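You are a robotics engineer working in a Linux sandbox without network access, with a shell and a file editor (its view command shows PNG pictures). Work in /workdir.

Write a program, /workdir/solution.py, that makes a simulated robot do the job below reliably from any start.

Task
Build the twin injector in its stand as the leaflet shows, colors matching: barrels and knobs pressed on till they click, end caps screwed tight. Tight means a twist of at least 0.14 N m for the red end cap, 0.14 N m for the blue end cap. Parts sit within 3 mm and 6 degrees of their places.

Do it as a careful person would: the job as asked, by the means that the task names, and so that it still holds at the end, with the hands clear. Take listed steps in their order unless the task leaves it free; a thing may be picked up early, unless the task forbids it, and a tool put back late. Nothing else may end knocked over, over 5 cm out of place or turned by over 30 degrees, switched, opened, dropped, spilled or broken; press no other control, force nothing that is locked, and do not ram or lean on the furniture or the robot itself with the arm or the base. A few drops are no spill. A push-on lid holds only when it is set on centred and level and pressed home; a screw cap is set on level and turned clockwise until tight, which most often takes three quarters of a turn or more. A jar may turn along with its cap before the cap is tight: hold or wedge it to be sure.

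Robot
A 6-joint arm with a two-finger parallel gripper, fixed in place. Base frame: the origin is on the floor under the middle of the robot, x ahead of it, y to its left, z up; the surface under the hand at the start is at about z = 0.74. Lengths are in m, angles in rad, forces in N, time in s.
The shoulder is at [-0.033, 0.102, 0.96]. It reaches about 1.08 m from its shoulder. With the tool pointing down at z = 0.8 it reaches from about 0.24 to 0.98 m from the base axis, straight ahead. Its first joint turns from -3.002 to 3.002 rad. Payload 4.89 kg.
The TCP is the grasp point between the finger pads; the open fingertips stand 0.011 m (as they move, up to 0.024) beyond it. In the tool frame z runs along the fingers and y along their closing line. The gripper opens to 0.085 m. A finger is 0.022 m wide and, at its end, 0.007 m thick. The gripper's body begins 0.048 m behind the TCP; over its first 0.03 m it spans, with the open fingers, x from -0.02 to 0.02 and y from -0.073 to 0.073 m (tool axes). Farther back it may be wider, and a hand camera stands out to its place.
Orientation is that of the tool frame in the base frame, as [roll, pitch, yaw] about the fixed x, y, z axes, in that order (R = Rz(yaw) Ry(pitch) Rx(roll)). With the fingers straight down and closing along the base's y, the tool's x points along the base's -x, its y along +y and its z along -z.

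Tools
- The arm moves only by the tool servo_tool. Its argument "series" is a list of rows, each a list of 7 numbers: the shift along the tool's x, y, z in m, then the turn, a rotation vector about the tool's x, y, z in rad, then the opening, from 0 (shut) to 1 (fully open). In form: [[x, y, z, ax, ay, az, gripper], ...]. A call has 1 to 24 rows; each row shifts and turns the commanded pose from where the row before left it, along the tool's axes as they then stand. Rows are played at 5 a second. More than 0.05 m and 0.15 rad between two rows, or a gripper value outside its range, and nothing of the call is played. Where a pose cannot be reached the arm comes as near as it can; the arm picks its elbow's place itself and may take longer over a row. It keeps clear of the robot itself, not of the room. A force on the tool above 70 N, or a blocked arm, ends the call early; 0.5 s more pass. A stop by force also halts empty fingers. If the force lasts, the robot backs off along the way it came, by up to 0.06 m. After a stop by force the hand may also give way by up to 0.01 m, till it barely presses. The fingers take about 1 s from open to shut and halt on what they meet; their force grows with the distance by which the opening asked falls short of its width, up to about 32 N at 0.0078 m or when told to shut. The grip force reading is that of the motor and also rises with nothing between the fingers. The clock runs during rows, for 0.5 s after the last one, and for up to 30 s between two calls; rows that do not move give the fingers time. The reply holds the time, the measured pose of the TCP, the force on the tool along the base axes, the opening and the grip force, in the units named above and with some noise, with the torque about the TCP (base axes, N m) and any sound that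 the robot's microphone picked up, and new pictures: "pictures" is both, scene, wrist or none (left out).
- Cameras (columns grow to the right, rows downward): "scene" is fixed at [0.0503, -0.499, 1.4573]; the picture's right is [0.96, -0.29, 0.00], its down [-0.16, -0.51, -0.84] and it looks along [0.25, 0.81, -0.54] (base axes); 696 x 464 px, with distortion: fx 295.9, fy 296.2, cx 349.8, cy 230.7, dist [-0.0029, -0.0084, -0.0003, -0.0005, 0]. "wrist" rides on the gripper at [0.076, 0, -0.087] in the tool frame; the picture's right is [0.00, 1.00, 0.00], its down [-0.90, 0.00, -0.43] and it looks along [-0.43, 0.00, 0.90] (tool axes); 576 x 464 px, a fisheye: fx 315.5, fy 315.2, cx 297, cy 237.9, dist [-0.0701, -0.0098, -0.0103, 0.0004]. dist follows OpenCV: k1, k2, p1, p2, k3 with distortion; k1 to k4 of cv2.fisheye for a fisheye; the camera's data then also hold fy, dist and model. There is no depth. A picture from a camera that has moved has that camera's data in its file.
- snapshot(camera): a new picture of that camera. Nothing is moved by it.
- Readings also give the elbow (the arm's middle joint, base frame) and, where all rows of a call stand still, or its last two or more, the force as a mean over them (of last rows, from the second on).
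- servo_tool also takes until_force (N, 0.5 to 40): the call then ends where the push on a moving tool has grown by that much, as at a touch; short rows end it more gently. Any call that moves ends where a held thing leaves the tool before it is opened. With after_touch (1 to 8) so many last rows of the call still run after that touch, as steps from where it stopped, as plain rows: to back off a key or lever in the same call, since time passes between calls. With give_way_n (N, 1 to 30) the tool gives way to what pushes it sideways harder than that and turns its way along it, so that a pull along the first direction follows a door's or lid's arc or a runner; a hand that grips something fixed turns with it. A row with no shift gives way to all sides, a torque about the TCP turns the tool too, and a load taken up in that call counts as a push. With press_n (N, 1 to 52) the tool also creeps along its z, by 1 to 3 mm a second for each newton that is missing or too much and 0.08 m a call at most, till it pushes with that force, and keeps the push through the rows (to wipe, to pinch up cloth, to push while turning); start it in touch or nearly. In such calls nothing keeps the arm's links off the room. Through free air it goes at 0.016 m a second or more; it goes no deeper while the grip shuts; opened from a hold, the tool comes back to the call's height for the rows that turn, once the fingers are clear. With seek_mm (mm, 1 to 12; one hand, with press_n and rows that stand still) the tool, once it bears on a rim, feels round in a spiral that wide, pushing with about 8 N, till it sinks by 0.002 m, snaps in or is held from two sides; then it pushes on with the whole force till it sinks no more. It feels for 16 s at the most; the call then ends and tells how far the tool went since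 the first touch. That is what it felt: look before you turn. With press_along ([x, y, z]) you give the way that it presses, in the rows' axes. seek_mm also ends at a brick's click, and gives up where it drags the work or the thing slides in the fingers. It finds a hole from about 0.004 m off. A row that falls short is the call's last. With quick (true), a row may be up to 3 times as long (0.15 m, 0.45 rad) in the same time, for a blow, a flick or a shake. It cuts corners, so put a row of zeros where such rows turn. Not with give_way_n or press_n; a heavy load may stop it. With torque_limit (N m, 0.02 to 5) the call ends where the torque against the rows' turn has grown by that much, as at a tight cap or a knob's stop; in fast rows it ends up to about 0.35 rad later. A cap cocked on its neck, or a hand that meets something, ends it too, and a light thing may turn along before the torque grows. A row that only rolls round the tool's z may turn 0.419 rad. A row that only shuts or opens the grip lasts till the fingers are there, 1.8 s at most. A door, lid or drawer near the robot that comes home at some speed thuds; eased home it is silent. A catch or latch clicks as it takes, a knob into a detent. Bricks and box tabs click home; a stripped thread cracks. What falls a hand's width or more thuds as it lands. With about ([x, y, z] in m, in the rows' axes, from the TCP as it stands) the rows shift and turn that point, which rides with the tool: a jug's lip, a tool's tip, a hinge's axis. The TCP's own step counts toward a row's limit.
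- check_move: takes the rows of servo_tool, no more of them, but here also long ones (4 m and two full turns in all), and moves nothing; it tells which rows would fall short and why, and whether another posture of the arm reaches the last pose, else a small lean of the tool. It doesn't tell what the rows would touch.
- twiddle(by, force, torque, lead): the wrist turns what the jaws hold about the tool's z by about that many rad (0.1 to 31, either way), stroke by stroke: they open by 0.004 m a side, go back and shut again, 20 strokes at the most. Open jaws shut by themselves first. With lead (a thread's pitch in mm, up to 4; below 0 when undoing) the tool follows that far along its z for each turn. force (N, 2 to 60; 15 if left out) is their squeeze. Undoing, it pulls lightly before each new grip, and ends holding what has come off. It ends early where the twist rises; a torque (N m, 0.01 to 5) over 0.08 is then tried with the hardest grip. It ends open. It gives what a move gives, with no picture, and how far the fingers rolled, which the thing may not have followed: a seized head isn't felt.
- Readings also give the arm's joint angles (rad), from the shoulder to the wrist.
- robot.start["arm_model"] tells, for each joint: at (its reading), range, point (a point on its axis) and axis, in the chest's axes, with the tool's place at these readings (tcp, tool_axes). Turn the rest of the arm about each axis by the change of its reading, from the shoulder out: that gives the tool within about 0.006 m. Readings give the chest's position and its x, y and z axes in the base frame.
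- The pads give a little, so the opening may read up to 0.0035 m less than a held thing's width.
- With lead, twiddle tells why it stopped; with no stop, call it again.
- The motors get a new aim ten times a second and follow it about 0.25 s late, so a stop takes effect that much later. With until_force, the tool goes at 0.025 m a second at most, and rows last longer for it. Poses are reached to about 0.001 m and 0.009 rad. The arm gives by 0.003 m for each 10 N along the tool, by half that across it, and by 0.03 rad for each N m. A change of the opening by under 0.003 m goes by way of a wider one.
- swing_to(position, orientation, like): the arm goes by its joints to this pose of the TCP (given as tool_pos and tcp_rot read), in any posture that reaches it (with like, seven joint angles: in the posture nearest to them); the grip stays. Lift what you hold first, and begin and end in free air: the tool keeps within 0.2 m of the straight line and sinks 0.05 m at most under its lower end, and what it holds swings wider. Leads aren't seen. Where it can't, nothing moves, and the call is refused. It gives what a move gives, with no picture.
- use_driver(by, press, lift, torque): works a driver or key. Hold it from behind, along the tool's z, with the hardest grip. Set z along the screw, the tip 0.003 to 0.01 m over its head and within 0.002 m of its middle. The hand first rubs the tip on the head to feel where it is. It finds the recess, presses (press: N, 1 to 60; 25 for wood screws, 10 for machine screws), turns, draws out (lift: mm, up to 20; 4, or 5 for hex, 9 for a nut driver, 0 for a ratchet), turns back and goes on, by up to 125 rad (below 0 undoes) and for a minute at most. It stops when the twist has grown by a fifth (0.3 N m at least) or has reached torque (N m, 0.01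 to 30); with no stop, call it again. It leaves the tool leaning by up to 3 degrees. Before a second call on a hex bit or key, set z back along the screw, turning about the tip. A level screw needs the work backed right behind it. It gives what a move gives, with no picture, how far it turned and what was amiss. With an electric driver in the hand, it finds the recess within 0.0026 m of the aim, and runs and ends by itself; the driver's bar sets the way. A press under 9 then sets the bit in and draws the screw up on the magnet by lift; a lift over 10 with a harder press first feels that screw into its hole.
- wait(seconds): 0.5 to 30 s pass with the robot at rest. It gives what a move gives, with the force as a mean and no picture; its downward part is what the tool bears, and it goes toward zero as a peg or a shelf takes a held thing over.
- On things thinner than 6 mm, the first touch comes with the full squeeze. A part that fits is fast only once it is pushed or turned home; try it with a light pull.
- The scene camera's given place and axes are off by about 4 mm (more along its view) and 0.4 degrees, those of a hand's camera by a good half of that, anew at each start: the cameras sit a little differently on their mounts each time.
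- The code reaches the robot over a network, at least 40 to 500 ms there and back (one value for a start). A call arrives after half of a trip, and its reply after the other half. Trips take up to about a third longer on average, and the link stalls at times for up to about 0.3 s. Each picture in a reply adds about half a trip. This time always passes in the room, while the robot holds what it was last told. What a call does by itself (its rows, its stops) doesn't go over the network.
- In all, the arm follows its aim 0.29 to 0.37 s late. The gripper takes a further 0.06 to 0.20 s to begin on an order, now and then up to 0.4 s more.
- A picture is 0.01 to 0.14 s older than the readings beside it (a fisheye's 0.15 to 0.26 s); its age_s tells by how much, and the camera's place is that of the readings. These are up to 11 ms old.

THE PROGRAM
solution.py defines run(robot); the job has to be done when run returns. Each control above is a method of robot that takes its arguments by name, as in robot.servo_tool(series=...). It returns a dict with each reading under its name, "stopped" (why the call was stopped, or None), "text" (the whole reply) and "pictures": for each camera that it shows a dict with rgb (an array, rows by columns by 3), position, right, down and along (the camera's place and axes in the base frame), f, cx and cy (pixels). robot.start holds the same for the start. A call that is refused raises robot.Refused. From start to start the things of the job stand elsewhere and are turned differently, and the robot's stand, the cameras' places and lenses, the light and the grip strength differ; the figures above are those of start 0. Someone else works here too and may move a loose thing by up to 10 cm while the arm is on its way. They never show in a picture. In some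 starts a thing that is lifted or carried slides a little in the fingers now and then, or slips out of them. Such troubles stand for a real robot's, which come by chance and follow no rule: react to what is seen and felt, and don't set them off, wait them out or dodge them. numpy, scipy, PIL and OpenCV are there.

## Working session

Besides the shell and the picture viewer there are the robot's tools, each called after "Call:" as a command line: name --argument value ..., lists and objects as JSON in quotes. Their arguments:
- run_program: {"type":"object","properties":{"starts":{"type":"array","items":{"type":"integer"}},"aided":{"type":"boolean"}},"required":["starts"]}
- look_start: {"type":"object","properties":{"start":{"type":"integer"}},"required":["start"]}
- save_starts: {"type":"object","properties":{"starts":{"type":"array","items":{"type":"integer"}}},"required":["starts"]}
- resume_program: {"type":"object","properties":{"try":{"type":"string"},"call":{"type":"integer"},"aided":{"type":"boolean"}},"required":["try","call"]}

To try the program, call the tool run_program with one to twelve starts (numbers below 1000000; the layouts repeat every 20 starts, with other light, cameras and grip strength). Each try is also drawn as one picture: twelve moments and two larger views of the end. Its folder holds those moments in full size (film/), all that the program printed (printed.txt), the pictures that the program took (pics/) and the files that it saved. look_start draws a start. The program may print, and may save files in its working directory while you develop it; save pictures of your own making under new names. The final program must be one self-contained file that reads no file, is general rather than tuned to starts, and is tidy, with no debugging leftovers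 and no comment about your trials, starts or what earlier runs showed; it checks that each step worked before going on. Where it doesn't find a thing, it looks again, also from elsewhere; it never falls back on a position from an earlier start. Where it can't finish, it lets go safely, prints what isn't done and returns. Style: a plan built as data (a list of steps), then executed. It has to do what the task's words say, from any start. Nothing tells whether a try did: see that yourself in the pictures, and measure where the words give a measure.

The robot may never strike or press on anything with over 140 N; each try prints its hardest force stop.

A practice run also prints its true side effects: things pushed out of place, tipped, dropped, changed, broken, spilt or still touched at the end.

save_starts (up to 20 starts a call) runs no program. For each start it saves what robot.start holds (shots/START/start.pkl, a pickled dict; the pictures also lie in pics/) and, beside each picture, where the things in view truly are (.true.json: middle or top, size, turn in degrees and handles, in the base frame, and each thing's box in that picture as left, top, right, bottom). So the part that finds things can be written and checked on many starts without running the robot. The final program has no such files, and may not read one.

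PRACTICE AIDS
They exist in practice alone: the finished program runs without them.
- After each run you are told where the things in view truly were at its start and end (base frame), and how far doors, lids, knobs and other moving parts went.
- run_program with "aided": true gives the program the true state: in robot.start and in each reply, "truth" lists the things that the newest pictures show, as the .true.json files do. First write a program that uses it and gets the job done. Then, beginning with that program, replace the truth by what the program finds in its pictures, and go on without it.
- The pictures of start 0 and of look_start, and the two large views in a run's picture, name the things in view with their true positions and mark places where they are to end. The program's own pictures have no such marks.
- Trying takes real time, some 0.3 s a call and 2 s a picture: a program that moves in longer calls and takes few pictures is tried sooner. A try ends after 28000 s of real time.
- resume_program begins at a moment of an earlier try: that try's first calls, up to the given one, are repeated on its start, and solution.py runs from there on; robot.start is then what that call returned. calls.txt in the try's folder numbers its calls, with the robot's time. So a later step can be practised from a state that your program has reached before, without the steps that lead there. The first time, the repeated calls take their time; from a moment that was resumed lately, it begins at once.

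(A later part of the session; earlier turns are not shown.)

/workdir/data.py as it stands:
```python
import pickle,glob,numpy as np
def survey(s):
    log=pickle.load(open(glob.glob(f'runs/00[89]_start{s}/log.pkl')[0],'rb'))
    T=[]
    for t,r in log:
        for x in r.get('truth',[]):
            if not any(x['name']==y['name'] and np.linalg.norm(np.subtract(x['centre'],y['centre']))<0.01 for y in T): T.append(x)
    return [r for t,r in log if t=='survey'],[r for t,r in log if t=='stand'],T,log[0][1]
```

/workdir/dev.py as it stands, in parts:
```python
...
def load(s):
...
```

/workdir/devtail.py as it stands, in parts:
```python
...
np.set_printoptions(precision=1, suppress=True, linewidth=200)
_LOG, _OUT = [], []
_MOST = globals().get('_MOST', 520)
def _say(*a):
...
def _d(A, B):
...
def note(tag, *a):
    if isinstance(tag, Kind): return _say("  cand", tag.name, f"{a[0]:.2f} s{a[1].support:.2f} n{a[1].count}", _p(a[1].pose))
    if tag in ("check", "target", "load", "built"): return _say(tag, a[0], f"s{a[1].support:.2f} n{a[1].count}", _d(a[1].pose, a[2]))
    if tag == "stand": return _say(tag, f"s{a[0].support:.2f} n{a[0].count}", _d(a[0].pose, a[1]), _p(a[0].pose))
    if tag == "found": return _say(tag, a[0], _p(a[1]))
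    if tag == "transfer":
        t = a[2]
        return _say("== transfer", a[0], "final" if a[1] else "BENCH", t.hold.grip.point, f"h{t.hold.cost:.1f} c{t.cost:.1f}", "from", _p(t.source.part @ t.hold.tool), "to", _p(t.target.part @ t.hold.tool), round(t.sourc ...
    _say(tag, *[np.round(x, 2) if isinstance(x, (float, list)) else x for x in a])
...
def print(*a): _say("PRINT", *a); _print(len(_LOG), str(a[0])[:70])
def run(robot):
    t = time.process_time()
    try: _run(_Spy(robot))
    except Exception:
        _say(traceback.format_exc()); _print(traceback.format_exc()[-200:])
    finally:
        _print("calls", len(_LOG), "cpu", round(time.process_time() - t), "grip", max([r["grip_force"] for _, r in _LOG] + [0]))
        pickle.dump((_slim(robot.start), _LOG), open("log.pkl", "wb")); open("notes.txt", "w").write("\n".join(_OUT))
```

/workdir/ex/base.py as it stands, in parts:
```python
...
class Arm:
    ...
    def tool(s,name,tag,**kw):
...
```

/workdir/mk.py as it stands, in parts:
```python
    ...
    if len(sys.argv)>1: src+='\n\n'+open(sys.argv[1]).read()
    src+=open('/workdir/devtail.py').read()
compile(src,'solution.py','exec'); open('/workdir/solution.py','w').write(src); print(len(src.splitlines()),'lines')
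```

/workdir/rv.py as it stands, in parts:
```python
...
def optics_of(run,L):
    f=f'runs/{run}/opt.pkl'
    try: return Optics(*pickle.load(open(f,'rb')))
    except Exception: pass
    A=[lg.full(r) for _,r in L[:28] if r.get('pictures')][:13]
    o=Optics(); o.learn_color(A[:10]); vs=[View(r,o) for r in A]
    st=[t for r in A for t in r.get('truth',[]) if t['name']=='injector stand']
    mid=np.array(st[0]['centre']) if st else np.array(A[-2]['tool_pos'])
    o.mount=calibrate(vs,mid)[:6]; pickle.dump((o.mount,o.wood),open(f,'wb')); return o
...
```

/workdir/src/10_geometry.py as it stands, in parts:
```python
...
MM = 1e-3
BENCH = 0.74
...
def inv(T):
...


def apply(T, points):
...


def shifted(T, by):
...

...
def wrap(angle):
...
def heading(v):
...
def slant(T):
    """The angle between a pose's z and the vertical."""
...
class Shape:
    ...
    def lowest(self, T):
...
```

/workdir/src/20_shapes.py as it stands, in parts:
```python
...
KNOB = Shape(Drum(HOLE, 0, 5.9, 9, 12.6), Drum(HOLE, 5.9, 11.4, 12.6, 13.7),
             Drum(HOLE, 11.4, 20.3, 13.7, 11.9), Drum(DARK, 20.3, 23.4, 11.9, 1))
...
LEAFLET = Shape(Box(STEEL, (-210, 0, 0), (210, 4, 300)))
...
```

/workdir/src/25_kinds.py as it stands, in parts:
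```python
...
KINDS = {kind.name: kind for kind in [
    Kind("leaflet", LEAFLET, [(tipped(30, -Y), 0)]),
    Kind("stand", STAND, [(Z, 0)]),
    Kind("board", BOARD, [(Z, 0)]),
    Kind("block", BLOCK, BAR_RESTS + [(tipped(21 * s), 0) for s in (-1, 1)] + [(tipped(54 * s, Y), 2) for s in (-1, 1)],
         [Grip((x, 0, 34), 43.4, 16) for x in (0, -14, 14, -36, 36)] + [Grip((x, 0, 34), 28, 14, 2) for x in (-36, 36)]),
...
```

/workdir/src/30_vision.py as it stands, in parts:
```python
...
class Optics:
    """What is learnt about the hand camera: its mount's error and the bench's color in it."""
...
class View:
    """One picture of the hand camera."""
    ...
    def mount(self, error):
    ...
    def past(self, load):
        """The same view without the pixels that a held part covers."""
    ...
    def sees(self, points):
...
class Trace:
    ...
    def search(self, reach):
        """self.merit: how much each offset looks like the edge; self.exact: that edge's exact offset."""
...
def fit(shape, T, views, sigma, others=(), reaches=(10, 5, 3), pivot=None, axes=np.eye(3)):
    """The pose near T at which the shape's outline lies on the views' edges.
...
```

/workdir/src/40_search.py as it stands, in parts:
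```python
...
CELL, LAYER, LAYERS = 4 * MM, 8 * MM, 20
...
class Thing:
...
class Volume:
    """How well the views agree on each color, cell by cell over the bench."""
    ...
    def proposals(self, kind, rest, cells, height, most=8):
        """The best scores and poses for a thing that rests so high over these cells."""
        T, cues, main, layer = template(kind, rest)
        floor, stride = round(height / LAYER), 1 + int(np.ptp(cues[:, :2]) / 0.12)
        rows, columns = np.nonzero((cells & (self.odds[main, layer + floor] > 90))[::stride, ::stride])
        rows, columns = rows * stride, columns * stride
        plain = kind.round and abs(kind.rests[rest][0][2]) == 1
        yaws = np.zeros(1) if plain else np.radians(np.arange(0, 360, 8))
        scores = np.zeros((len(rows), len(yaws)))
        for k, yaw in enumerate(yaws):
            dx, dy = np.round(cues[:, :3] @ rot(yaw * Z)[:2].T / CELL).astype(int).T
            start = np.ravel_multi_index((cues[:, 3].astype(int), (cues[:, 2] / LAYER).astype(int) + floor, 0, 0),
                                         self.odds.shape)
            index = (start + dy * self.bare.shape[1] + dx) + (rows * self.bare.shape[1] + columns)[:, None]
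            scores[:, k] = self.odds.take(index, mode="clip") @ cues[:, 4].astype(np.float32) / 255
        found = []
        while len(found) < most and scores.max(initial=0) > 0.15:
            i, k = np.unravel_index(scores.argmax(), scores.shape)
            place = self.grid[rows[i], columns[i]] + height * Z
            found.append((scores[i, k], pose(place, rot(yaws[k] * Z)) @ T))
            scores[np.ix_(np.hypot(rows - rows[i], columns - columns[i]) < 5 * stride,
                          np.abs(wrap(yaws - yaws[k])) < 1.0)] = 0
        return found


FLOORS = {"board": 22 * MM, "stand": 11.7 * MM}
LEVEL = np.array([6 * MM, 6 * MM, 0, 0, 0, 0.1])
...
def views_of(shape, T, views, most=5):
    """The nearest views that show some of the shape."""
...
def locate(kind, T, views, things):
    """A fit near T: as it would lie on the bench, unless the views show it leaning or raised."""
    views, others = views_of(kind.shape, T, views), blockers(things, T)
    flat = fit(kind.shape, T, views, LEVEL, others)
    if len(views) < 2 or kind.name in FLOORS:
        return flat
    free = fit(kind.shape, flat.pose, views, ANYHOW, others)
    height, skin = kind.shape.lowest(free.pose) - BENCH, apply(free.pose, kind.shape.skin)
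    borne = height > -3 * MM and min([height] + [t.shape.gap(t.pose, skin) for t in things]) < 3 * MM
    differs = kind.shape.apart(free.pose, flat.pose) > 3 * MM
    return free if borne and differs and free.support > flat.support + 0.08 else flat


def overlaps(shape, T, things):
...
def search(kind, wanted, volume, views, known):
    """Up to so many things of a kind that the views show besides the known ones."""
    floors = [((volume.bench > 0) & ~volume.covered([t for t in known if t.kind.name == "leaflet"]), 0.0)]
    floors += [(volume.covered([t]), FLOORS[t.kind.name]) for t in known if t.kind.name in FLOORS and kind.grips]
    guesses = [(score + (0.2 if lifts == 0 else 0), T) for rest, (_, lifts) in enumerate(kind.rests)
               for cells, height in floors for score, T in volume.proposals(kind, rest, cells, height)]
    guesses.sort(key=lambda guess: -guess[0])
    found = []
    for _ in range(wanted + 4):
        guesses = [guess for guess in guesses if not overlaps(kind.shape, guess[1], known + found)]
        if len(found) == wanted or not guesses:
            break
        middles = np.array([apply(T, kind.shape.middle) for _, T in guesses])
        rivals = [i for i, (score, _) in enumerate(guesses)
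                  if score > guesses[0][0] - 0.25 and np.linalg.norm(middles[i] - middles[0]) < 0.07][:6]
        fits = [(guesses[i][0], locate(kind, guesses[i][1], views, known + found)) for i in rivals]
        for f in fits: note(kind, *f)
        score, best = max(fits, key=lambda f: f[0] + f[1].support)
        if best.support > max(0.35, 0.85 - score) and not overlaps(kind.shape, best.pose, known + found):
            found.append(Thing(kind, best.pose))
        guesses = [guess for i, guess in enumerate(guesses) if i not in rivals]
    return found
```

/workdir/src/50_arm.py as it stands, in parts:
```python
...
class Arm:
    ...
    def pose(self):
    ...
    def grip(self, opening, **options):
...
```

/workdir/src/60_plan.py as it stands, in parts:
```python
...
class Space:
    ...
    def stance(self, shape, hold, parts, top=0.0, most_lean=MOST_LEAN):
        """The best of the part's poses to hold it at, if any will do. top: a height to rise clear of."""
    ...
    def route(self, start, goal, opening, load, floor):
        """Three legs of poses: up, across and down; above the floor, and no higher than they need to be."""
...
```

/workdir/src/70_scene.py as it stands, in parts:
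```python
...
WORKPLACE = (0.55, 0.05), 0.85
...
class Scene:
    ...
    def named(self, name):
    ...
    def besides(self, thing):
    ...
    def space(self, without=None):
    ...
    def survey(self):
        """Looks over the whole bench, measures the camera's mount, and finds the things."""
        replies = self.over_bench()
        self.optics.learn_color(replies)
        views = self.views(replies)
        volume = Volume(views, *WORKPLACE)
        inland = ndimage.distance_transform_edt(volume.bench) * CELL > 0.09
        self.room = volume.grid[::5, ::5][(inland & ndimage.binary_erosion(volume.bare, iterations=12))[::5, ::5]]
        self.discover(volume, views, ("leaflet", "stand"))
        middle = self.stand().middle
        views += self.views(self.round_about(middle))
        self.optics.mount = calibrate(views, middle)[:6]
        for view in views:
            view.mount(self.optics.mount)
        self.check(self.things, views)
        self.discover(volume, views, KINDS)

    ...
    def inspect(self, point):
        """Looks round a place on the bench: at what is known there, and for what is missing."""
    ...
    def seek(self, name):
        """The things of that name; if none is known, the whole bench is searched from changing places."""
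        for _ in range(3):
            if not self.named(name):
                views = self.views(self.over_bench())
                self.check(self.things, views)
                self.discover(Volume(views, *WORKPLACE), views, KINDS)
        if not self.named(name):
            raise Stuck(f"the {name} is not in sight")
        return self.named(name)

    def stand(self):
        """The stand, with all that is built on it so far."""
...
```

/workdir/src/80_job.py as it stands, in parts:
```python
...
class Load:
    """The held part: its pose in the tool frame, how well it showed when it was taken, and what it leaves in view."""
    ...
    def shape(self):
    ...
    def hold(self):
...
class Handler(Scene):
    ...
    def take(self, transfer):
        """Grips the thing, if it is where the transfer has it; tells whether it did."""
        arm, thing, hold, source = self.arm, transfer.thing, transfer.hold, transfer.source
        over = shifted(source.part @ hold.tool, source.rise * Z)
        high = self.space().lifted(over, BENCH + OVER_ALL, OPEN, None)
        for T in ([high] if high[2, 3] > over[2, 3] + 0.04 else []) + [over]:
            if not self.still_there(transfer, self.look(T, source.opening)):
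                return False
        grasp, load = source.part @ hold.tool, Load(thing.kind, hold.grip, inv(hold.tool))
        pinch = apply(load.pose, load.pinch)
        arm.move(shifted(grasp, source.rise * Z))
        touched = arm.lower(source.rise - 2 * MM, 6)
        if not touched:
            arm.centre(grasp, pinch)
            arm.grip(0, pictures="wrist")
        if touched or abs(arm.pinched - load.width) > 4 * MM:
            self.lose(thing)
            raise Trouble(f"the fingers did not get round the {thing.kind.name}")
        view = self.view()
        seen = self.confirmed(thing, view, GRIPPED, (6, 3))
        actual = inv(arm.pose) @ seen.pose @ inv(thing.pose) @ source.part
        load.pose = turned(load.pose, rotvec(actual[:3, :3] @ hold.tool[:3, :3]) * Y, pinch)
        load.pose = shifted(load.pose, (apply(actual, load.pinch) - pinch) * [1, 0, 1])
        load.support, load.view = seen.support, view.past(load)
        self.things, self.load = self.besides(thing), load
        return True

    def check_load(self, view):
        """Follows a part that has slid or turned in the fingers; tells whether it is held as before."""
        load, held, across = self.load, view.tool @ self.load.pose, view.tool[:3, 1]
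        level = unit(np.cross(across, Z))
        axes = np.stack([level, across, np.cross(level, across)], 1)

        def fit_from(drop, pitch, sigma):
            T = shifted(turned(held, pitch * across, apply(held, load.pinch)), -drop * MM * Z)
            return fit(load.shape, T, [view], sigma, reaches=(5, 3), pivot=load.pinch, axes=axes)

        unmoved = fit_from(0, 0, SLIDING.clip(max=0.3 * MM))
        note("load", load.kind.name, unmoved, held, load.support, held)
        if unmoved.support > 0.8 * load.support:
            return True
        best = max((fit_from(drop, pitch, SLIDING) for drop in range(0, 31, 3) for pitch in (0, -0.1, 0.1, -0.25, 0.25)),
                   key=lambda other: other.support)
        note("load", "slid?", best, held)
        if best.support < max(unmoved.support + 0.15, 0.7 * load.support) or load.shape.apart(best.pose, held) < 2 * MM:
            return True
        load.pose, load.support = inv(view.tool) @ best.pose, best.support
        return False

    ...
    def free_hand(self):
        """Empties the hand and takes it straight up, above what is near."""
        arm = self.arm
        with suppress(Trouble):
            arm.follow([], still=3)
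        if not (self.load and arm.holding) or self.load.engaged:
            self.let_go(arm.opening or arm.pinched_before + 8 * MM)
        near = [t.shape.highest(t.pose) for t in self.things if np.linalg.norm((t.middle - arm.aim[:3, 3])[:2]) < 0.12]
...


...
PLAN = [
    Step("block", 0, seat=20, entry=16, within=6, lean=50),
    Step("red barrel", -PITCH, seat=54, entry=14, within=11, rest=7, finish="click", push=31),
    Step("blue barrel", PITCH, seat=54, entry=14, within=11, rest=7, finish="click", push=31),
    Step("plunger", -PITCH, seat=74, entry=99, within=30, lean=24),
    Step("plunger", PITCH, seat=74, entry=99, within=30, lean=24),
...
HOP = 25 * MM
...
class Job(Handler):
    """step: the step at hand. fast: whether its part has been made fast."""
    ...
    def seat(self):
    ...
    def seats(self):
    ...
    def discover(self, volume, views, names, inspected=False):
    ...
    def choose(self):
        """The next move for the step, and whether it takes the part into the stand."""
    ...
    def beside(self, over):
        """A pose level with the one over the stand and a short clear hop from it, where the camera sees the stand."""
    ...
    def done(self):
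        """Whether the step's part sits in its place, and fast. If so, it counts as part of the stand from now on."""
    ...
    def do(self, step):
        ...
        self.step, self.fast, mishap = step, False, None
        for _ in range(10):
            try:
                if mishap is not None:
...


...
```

```bash
cd /workdir; sleep 200; cat /tmp/d0.txt /tmp/d1.txt | cut -c1-260 | grep -v "^[0-4] \|^1[0-4] "; cat > t_cand.py <<'E'
from dev import *
import dev
s=int(sys.argv[1]); V,T,c=load(s); V=V[:10]; vol=Volume(V,(0.55,0.05),0.85); known=[]
for k in KINDS.values():
    show=k.name in sys.argv[2:]
    dev.note=(lambda k,s,r: print(f'{s:.2f} {r.support:.2f} n{r.count}',apply(r.pose,k.shape.middle)*1e3,round(np.degrees(slant(r.pose))),round(np.degrees(heading(r.pose[:3,0]))))) if show else lambda *a:None
    known+=search(k,k.count,vol,V,known)
    if show: print([(t['centre'],t['yaw']) for t in T if k.name in t['name']])
    if k.name==sys.argv[-1]: break
E
export OMP_NUM_THREADS=1 OPENBLAS_NUM_THREADS=1; python3 t_cand.py 2 leaflet & python3 t_cand.py 4 plunger > /tmp/o; wait; cat /tmp/o
```

```text
5 6s 26s leaflet 93,85 | stand 90,81 | board 85,93 | block 81,82 | redbarr 79,81 | bluebar 75,76 | redcap 96,96 | bluecap 100,96 | yoke 81,92 | plunger 78,91/76,93 | knob TILT90 72,74/57,88
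6 6s 24s leaflet YAW3 96,36 | stand 95,86 | board 64,81 | block 74,77 | redbarr 80,82 | bluebar 69,76 | redcap 100,88 | bluecap 92,97 | yoke 84,84 | plunger 80,89/78,89 | knob 69,75/69,81
7 6s 25s leaflet!!! (98,15) | stand 96,84 | board 75,80 | block 72,76 | redbarr 62,88(54,27) | bluebar 80,77 | redcap 93,97 | bluecap 92,99 | yoke 80,94 | plunger 83,94/80,91 | knob TILT91 79,87/59,89
8 6s 23s leaflet 93,91 | stand 106,88 | board 86,91 | block 82,81 | redbarr 83,82 | bluebar 80,81 | redcap 90,98 | bluecap 95,100 | yoke 85,95 | plunger 82,93/79,96 | knob 83,84/78,84
9 6s 23s leaflet 90,93 | stand 83,85 | board 84,94 | block 77,81 | redbarr 84,80 | bluebar 88,83 | redcap 92,99 | bluecap 92,87 | yoke 83,87 | plunger 79,93/77,94 | knob TILT90 72,82/59,93
15 6s 27s leaflet!!! 72,58(94,25) | stand 98,79 | board 87,84 | block 77,82 | redbarr 83,84 | bluebar 62,93(44,13) | redcap 90,97 | bluecap 85,88 | yoke 70,76 | plunger 82,93/72,90 | knob 80,81/79,87
16 6s 26s leaflet!!! (91,33) | stand 75,87 | board 87,82 | block 66,77 | redbarr 85,79 | bluebar 86,74 | redcap 98,96 | bluecap 92,98 | yoke 80,94 | plunger 83,91/81,91 | knob 76,82/72,82
17 7s 26s leaflet 92,54 | stand 93,76 | board 84,83 | block 80,80 | redbarr 80,70 | bluebar 80,76 | redcap 94,93 | bluecap 93,97 | yoke 80,91 | plunger 79,92/78,93 | knob 76,81/70,81
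18 5s 22s leaflet!!! YAW7 80,36(88,32) | stand 98,91 | board 88,95 | block 84,82 | redbarr 82,84 | bluebar 81,80 | redcap 94,98 | bluecap 93,99 | yoke 80,92 | plunger 87,94/81,95 | knob 83,74/82,88
19 6s 20s leaflet 91,93 | stand 91,91 | board 83,87 | block 84,82 | redbarr 84,82 | bluebar 82,75 | redcap 93,99 | bluecap 86,86 | yoke 88,81 | plunger 76,95/68,91 | knob 84,85/78,84
0.93 0.33 n433 [836.48 423.64 870.9 ] 30 -49
0.86 0.40 n442 [792.93 486.01 870.9 ] 30 -44
[([0.866, 0.458, 0.873], -50.0)]
0.71 0.88 n542 [652.9  343.87 817.2 ] 0 0
0.65 0.36 n138 [349.01 873.81 817.2 ] 0 0
[([0.653, 0.345, 0.817], 35.0), ([0.741, 0.287, 0.817], 175.0)]
```

```bash
cd /workdir; export OMP_NUM_THREADS=1 OPENBLAS_NUM_THREADS=1; cat > t_leaf.py <<'E'
from dev import *
import dev
for s in map(int,sys.argv[1:]):
    V,T,c=load(s); V=V[:10]; vol=Volume(V,(0.55,0.05),0.85); k=KINDS['leaflet']; t=[t for t in T if t['name']=='leaflet'][0]
    P=vol.proposals(k,0,vol.bench>0,0.0)
    d=lambda P:f"{(apply(P,k.shape.middle)-t['centre'])*1e3}{np.degrees(wrap(heading(P[:3,0])-np.radians(t['yaw']))):.0f}"
    print(s,[f'{sc:.2f}{d(p)}' for sc,p in P[:2]],end=' ')
    vs=views_of(k.shape,P[0][1],V)
    for sig,re in ((LEVEL,(10,5,3)),(np.array([6*MM,6*MM,.2*MM,.001,.001,.1]),(10,5,3)),(LEVEL*3,(30,20,10,5,3))):
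        f=fit(k.shape,P[0][1],vs,sig,reaches=re); print(f'| {f.support:.2f}{d(f.pose)}',end=' ')
    print(t['size'],t['tilt'],flush=True)
E
python3 t_leaf.py 2 6 7 15 0 > /tmp/o & python3 t_leaf.py 16 18 17 14 3; wait; cat /tmp/o
```

```text
16 ['0.71[-34.02 -57.75  -2.1 ]2', '0.66[-79.48   4.12  -2.1 ]-6'] | 0.22[-32.24 -50.9   -2.1 ]0 | 0.22[-32.24 -50.91  -2.09]0 | 0.81[-12.25 -12.18  -2.1 ]0 [0.42, 0.193, 0.265] 0
18 ['0.68[-73.48   4.12  -2.1 ]-8', '0.63[-102.27  101.7    -2.1 ]-88'] | 0.32[-54.61  21.12  -2.1 ]-2 | 0.33[-54.17  21.5   -2.06]-2 | 0.76[ -9.8  -12.67  -2.1 ]-0 [0.42, 0.193, 0.265] 0
17 ['0.72[-36.02 -32.75  -2.1 ]-0', '0.64[-97.48  29.12  -2.1 ]-8'] | 0.54[-15.07 -18.24  -2.1 ]1 | 0.52[-15.47 -18.56  -2.16]1 | 0.62[-11.56 -14.51  -2.1 ]0 [0.42, 0.193, 0.265] 0
14 ['0.75[-20.02 -42.75  -2.1 ]3', '0.67[-65.48  19.12  -2.1 ]-5'] | 0.24[-14.5  -30.24  -2.1 ]6 | 0.24[-14.49 -30.17  -2.1 ]6 | 0.65[-12.33 -13.36  -2.1 ]0 [0.42, 0.193, 0.265] 0
3 ['0.80[-32.48 -34.88  -2.1 ]4', '0.65[-74.94  20.92  -2.1 ]-20'] | 0.44[-21.36 -21.41  -2.1 ]5 | 0.44[-21.18 -21.49  -2.11]5 | 0.88[-13.02 -10.93  -2.1 ]0 [0.42, 0.193, 0.265] 0
2 ['0.73[-29.48 -40.88  -2.1 ]2', '0.66[-77.48  23.12  -2.1 ]2'] | 0.33[-29.52 -34.36  -2.1 ]1 | 0.33[-29.43 -34.28  -2.09]1 | 0.78[-13.04 -11.46  -2.1 ]-0 [0.42, 0.193, 0.265] 0
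6 ['0.76[-48.27  26.7   -2.1 ]7', '0.66[13.68 72.09 -2.1 ]-1'] | 0.36[-17.5   16.66  -2.1 ]3 | 0.36[-17.49  16.68  -2.11]3 | 0.90[-11.85  14.19  -2.1 ]0 [0.42, 0.193, 0.265] 0
7 ['0.78[-34.02 -62.75  -2.1 ]9', '0.67[-77.26  12.65  -2.1 ]-7'] | 0.15[-15.25 -64.35  -2.1 ]13 | 0.15[-15.08 -64.28  -2.09]13 | 0.88[-13.49 -12.37  -2.1 ]0 [0.42, 0.193, 0.265] 0
15 ['0.74[-35.02 -63.75  -2.1 ]5', '0.65[-62.26  11.65  -2.1 ]-11'] | 0.25[-40.38 -71.25  -2.1 ]1 | 0.25[-40.44 -71.47  -2.1 ]1 | 0.83[-12.91 -11.18  -2.1 ]-0 [0.42, 0.193, 0.265] 0
0 ['0.72[-31.48 -22.88  -2.1 ]-1', '0.61[-77.26  38.65  -2.1 ]-9'] | 0.77[-13.55 -12.6   -2.1 ]-0 | 0.87[-13.61 -12.77  -1.83]-0 | 0.77[-13.53 -12.6   -2.1 ]-0 [0.42, 0.193, 0.265] 0
```

```bash
cd /workdir; python3 - <<'E'
def sub(f,a,b):
    s=open(f).read(); assert s.count(a)==1,(f,a,s.count(a)); open(f,'w').write(s.replace(a,b))
f='src/80_job.py'
sub(f,'arm.pinched_before','arm.pinched')
sub(f,'note("load", load.kind.name, unmoved, held, load.support, held)','note("load", load, unmoved, held)')
sub(f,'note("load", "slid?", best, held)','note("slid", load.kind.name, best, held)')
sub(f,'for _ in range(10):\n            try','for _ in range(14):\n            try')
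f='src/70_scene.py'
sub(f,'''                self.discover(Volume(views, *WORKPLACE), views, KINDS)
''','''                self.discover(Volume(views, *WORKPLACE), views, KINDS)
            if not self.named(name) and self.named("stand"):
                self.inspect(self.stand().middle)
''')
sub(f,'''        for view in views:
            view.mount(self.optics.mount)
''','''        note("optics", self.optics)
        for view in views:
            view.mount(self.optics.mount)
''')
f='src/40_search.py'
sub(f,'''    flat = fit(kind.shape, T, views, LEVEL, others)
    if len(views) < 2 or kind.name in FLOORS:
''','''    if kind.shape is LEAFLET:
        return fit(kind.shape, T, views, 3 * LEVEL, others, (30, 20, 10, 5, 3))
    flat = fit(kind.shape, T, views, LEVEL, others)
    if len(views) < 2 or not kind.grips:
''')
sub(f,'''    found = []
    for _ in range(wanted + 4):
        guesses = [guess for guess in guesses if not overlaps(kind.shape, guess[1], known + found)]
        if len(found) == wanted or not guesses:
''','''    found, merits = [], {}
    for _ in range(wanted + 4):
        guesses = [guess for guess in guesses if not overlaps(kind.shape, guess[1], known + found)]
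        if sum(merit > 1.2 for merit in merits.values()) >= wanted or not guesses:
''')
sub(f,'''            found.append(Thing(kind, best.pose))
''','''            found.append(Thing(kind, best.pose))
            merits[found[-1]] = score + best.support
''')
sub(f,'''if i not in rivals]
    return found
''','''if i not in rivals]
    return sorted(found, key=merits.get, reverse=True)[:wanted]
''')
f='devtail.py'
sub(f,'''    if tag in ("check", "target", "load", "built")''','''    if tag == "optics": _EXTRA["optics"] = (a[0].mount, a[0].wood); return
    if tag == "load":
        _EXTRA["loads"].append((len(_LOG), a[0].kind.name, a[0].pose.copy(), a[0].grip.point, a[0].support))
        return _say(tag, a[0].kind.name, f"s{a[1].support:.2f}/{a[0].support:.2f} n{a[1].count}", _d(a[1].pose, a[2]))
    if tag in ("check", "target", "slid", "built")''')
sub(f,'_LOG, _OUT = [], []','_LOG, _OUT, _EXTRA = [], [], {"loads": []}')
sub(f,'''open("notes.txt", "w")''','''pickle.dump(_EXTRA, open("extra.pkl", "wb")); open("notes.txt", "w")''')
sub(f,"globals().get('_MOST', 520)","globals().get('_MOST', 750)")
f='rv.py'
sub(f,'''    f=f'runs/{run}/opt.pkl'
''','''    f=f'runs/{run}/opt.pkl'
    try: return Optics(*pickle.load(open(f'runs/{run}/extra.pkl','rb'))['optics'])
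    except Exception: pass
''')
E
python3 mk.py; cat > t_off.py <<'E'
from dev import *
import dev
dev.note=lambda *a:None
class R:
    def __init__(s,st): s.start=st
def mk(s):
    A,B,T,S=survey(s); j=Job(R(S)); K,bare,bench,grid=pickle.load(open(f'lay/{s}.pkl','rb'))
    for n,P in K:
        if n=='knob': P=pose([*apply(P,KNOB.middle)[:2],BENCH])
        j.things.append(Thing(KINDS[n],P,True))
    inland = ndimage.distance_transform_edt(bench) * CELL > 0.09
    j.room = grid[::5, ::5][(inland & ndimage.binary_erosion(bare, iterations=12))[::5, ::5]]
    j.wanted=[]
    return j,S
if __name__=='__main__':
  for s in map(int,sys.argv[1:]):
    j,S=mk(s); out=[]; t0=time.time(); cur=j.arm.aim
    for step in PLAN:
        j.step=step
        for it in range(4):
            t1=time.time()
            try: tr,final=j.choose()
            except Trouble as e: out.append(f'{step.part}:FAIL'); final=None; break
            src,dst=tr.source.part@tr.hold.tool,tr.target.part@tr.hold.tool
            sp=j.space(tr.thing); load=Load(tr.thing.kind,tr.hold.grip,inv(tr.hold.tool)); w=round(load.width,3); rt=''; tc=time.time()-t1
            try:
                j.space().route(cur,shifted(src,tr.source.rise*Z),tr.source.opening,None,OVER_ALL)
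                goal=shifted(dst,tr.target.rise*Z); t1=time.time()
                if final:
                    load.view=View({**S,'width':load.width},j.optics).past(load); keep=j.things; j.things=j.besides(tr.thing); j.load=load; j.arm.aim=src
                    st=sp.stance(load.shape,load.hold,j.seats(),j.seat()[2,3]+step.entry*MM,np.radians(step.lean+15))
                    over=shifted(st.part@tr.hold.tool,(step.entry*MM+HOP)*Z); goal=j.beside(over); j.things=keep; j.load=None
                    rt=f"b{np.linalg.norm((goal-over)[:3,3])*100:.0f} v{load.view.sees(apply(load.view.tool@inv(goal),j.stand().skin)).mean()*100:.0f}"
                legs=sp.route(shifted(src,tr.source.rise*Z),goal,w,load,0)
                rt+=f" n{sum(map(len,legs))} z{(load.shape.lowest(legs[0][-1]@load.pose)-BENCH)*100:.0f} {time.time()-t1:.1f}s"
            except Trouble: rt+='NOROUTE'
            cur=shifted(dst,tr.target.rise*Z)
            ls,ld=180-np.degrees(slant(src)),180-np.degrees(slant(dst))
            out.append(f"{step.part[:1]+step.part[-3:]}{'' if final else '>B'}[{f'l{ls:.0f}/{ld:.0f} ' if ls+ld>3 else ''}{rt}]")
            if final: break
            tr.thing.pose=tr.target.part
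        if final is None: break
        tr.thing.pose=j.seat(); j.fast=True; assert j.done()
    print(s,f'{time.time()-t0:.0f}s',' '.join(out),flush=True)
E
export OMP_NUM_THREADS=1 OPENBLAS_NUM_THREADS=1; python3 t_off.py 0 1 2 3 4 5 6 7 8 9 > /tmp/o 2>&1 & python3 t_off.py 10 11 12 13 14 15 16 17 18 19; wait; cat /tmp/o
```

```text
1890 lines
10 13s bock[b12 v97 n22 z19 0.9s] rrel[b10 v100 n13 z13 0.5s] brel[b10 v100 n17 z13 0.5s] pger[b9 v100 n9 z7 0.6s] pger[b9 v100 n9 z7 0.6s] rcap[b10 v100 n13 z7 1.0s] bcap[l7/7 b10 v100 n17 z7 0.9s] yoke[b9 v98 n18 z7 0.4s] knob[b9 v100 n14 z7 0.6s] knob[b9 v93 n12 z7 0.5s]
11 15s bock[b10 v65 n29 z13 0.9s] rrel[b9 v99 n8 z7 0.4s] brel[b10 v99 n10 z7 0.5s] pger[b9 v100 n24 z22 1.0s] pger[b9 v100 n15 z7 0.6s] rcap[b10 v100 n23 z26 1.5s] bcap[b10 v100 n12 z7 1.0s] yoke[b9 v98 n14 z7 0.4s] knob[b11 v100 n11 z7 0.9s] knob[b9 v100 n18 z22 1.1s]
12 13s bock[l21/0 b10 v91 n17 z8 0.5s] rrel[b10 v97 n11 z7 0.4s] brel[b10 v100 n16 z7 0.4s] pger[b10 v100 n10 z7 0.6s] pger[l7/7 b10 v100 n11 z7 0.7s] rcap[b10 v99 n11 z7 1.0s] bcap[b10 v100 n12 z7 0.9s] yoke[b9 v98 n11 z7 0.4s] knob[l8/7 b10 v99 n14 z7 0.5s] knob[l8/7 b9 v100 n12 z7 0.6s]
13 10s bock[b10 v88 n13 z7 0.4s] rrel[b9 v100 n13 z7 0.4s] brel[l15/15 b9 v100 n19 z7 0.5s] pger[b10 v100 n10 z7 0.5s] pger[b9 v100 n11 z7 0.5s] rcap[b10 v99 n16 z13 0.9s] bcap[b10 v100 n11 z7 0.6s] yoke[b9 v98 n15 z7 0.4s] knob[b11 v100 n19 z19 0.7s] knob[b9 v100 n18 z7 0.5s]
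14 12s bock[l9/30 b10 v60 n17 z13 0.7s] rrel[b10 v100 n11 z7 0.4s] brel[b10 v100 n8 z7 0.4s] pger[b9 v100 n13 z7 0.6s] pger[b10 v100 n14 z7 0.6s] rcap[b10 v100 n13 z7 0.8s] bcap[b12 v100 n12 z13 0.9s] yoke[b9 v96 n13 z7 0.4s] knob[b10 v98 n14 z7 0.6s] knob[b9 v100 n11 z5 0.6s]
15 17s bock[b12 v94 n12 z7 0.4s] rrel[b10 v100 n11 z7 0.5s] brel>B[l38/52  n22 z7 0.2s] brel[b11 v96 n19 z7 0.5s] pger[b9 v97 n9 z7 0.7s] pger[b10 v100 n13 z7 0.6s] rcap[l15/15 b10 v100 n17 z7 0.9s] bcap[l7/7 b10 v98 n18 z7 0.8s] yoke[b9 v98 n14 z7 0.3s] knob[b9 v100 n11 z7 0.5s] knob[b11 v100 n11 z5 0.5s]
16 13s bock[l21/0 b11 v96 n20 z13 0.7s] rrel[b9 v100 n16 z13 0.5s] brel[b10 v100 n18 z7 0.5s] pger[b10 v100 n9 z7 0.5s] pger[b9 v100 n19 z7 0.6s] rcap[b10 v100 n14 z13 1.1s] bcap[b10 v100 n22 z26 1.7s] yoke[b9 v98 n22 z7 0.4s] knob[b9 v100 n12 z7 0.6s] knob[b10 v99 n15 z7 0.7s]
17 24s bock[b11 v96 n24 z13 0.6s] rrel[b11 v100 n12 z7 0.4s] brel[b10 v100 n12 z7 0.4s] pger[b9 v100 n9 z7 0.5s] pger[b9 v100 n10 z7 0.6s] rcap[l15/15 b10 v100 n11 z4 0.8s] bcap[l8/8 b10 v100 n12 z7 0.8s] yoke[b9 v98 n23 z26 0.8s] knob[b9 v100 n12 z7 0.3s] knob[l8/8 b10 v98 n14 z13 0.6s]
18 12s bock[b11 v97 n26 z19 0.9s] rrel[b11 v100 n9 z7 0.4s] brel[b10 v100 n15 z7 0.3s] pger[b9 v100 n14 z7 0.6s] pger[b9 v99 n11 z7 0.6s] rcap[b10 v100 n11 z7 1.0s] bcap[b10 v100 n22 z27 1.5s] yoke[b9 v97 n13 z7 0.4s] knob[b9 v100 n18 z19 0.9s] knob[b9 v93 n15 z19 0.7s]
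19 11s bock[b11 v97 n24 z13 0.7s] rrel[b13 v100 n15 z7 0.4s] brel[b10 v99 n8 z7 0.4s] pger[b9 v100 n11 z7 0.6s] pger[b9 v100 n11 z7 0.4s] rcap[b10 v100 n15 z7 0.9s] bcap[b10 v100 n12 z7 1.0s] yoke[b9 v97 n11 z7 0.4s] knob[b9 v95 n14 z19 0.7s] knob[b9 v100 n12 z7 0.5s]
0 22s bock[l21/0 b11 v98 n21 z13 0.8s] rrel[b10 v100 n11 z7 0.4s] brel[b10 v100 n9 z7 0.4s] pger[b9 v100 n10 z7 0.6s] pger[b9 v100 n15 z7 0.6s] rcap[b10 v100 n16 z13 1.2s] bcap[l8/8 b10 v100 n11 z4 1.1s] yoke[b10 v99 n11 z7 0.4s] knob[b9 v100 n14 z7 0.7s] knob[b10 v98 n11 z7 0.7s]
1 11s bock[l15/15 b11 v94 n17 z13 0.7s] rrel[b10 v100 n8 z7 0.4s] brel[b10 v96 n18 z19 0.7s] pger[b9 v100 n11 z7 0.6s] pger[b9 v100 n13 z7 0.6s] rcap[b10 v100 n11 z7 0.9s] bcap[b11 v100 n14 z7 0.9s] yoke[b10 v99 n13 z7 0.4s] knob[b9 v100 n14 z7 0.5s] knob[b10 v99 n12 z7 0.5s]
2 34s bock[b11 v96 n17 z13 0.7s] rrel[b10 v100 n7 z7 0.4s] brel[b10 v98 n13 z7 0.4s] pger[b9 v100 n10 z7 0.6s] pger[l7/7 b9 v98 n10 z7 0.7s] rcap[b10 v100 n16 z13 1.2s] bcap>B[l22/22  n48 z19 0.9s] bcap[b10 v100 n28 z7 0.9s] yoke[b9 v97 n11 z13 0.4s] knob[b10 v100 n13 z13 0.6s] knob[l15/15 b9 v100 n21 z7 0.7s]
3 13s bock[l21/0 b10 v87 n35 z13 1.1s] rrel[b10 v99 n8 z7 0.4s] brel[b10 v100 n20 z22 1.2s] pger[b9 v100 n10 z7 0.7s] pger[b9 v100 n14 z7 0.6s] rcap[b10 v100 n13 z7 0.9s] bcap[b10 v100 n13 z7 0.9s] yoke[b9 v97 n25 z7 0.4s] knob[b9 v100 n17 z7 0.6s] knob[b10 v98 n13 z7 0.6s]
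4 25s bock>B[l37/52  n28 z19 0.4s] bock[l45/45 b10 v46 n30 z11 1.1s] rrel[b12 v98 n9 z7 0.4s] brel[b10 v100 n22 z19 0.9s] pger[b11 v100 n9 z7 0.6s] pger[b9 v100 n9 z7 0.7s] rcap[b10 v100 n18 z22 1.6s] bcap[b10 v100 n11 z7 0.9s] yoke[b9 v98 n11 z7 0.4s] knob[b10 v99 n13 z7 0.7s] knob[l22/22 b9 v98 n17 z7 0.7s]
5 29s bock[b10 v92 n34 z13 0.9s] rrel[b10 v100 n7 z7 0.4s] brel[b10 v100 n8 z7 0.4s] pger[b9 v100 n11 z7 0.6s] pger[b9 v100 n11 z7 0.6s] rcap[l8/8 b10 v99 n11 z7 0.7s] bcap[b12 v97 n11 z7 0.7s] yoke[b9 v98 n16 z7 0.4s] knob[l8/7 b10 v100 n19 z7 0.7s] knob[l15/15 b11 v99 n11 z5 0.6s]
6 13s bock[b10 v90 n7 z6 0.4s] rrel[b11 v98 n9 z7 0.4s] brel[b10 v100 n21 z22 1.0s] pger[b10 v96 n13 z7 0.6s] pger[b9 v99 n10 z7 0.6s] rcap[b12 v99 n15 z7 1.0s] bcap[b10 v100 n11 z7 0.9s] yoke[b9 v97 n25 z19 0.6s] knob[b9 v100 n22 z26 1.4s] knob[b9 v94 n16 z13 0.7s]
7 15s bock[b11 v96 n22 z13 0.6s] rrel>B[l53/37  n22 z6 0.2s] rrel[b10 v100 n15 z7 0.5s] brel[b10 v100 n18 z13 0.6s] pger[b9 v100 n12 z7 0.5s] pger[b9 v100 n18 z7 0.6s] rcap[b10 v100 n11 z7 0.8s] bcap[b10 v100 n13 z7 0.8s] yoke[b9 v98 n18 z7 0.4s] knob[b9 v100 n11 z7 0.6s] knob[b11 v100 n12 z7 0.7s]
8 11s bock[b11 v97 n21 z13 0.7s] rrel[b9 v100 n10 z7 0.4s] brel[l8/7 b10 v100 n19 z13 0.7s] pger[b9 v100 n16 z7 0.6s] pger[b9 v100 n11 z7 0.5s] rcap[b10 v100 n15 z7 0.9s] bcap[b10 v100 n12 z7 0.6s] yoke[b10 v99 n21 z7 0.5s] knob[b9 v100 n14 z7 0.6s] knob[b10 v98 n16 z7 0.7s]
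9 13s bock[b11 v96 n25 z7 0.5s] rrel[b9 v100 n16 z13 0.5s] brel[b10 v100 n16 z7 0.4s] pger[b10 v99 n9 z7 0.5s] pger[b9 v100 n15 z7 0.6s] rcap[b10 v100 n11 z7 0.9s] bcap[b10 v100 n18 z7 0.9s] yoke[b10 v99 n11 z7 0.4s] knob[b9 v100 n14 z7 0.6s] knob[b10 v99 n14 z13 0.8s]
```

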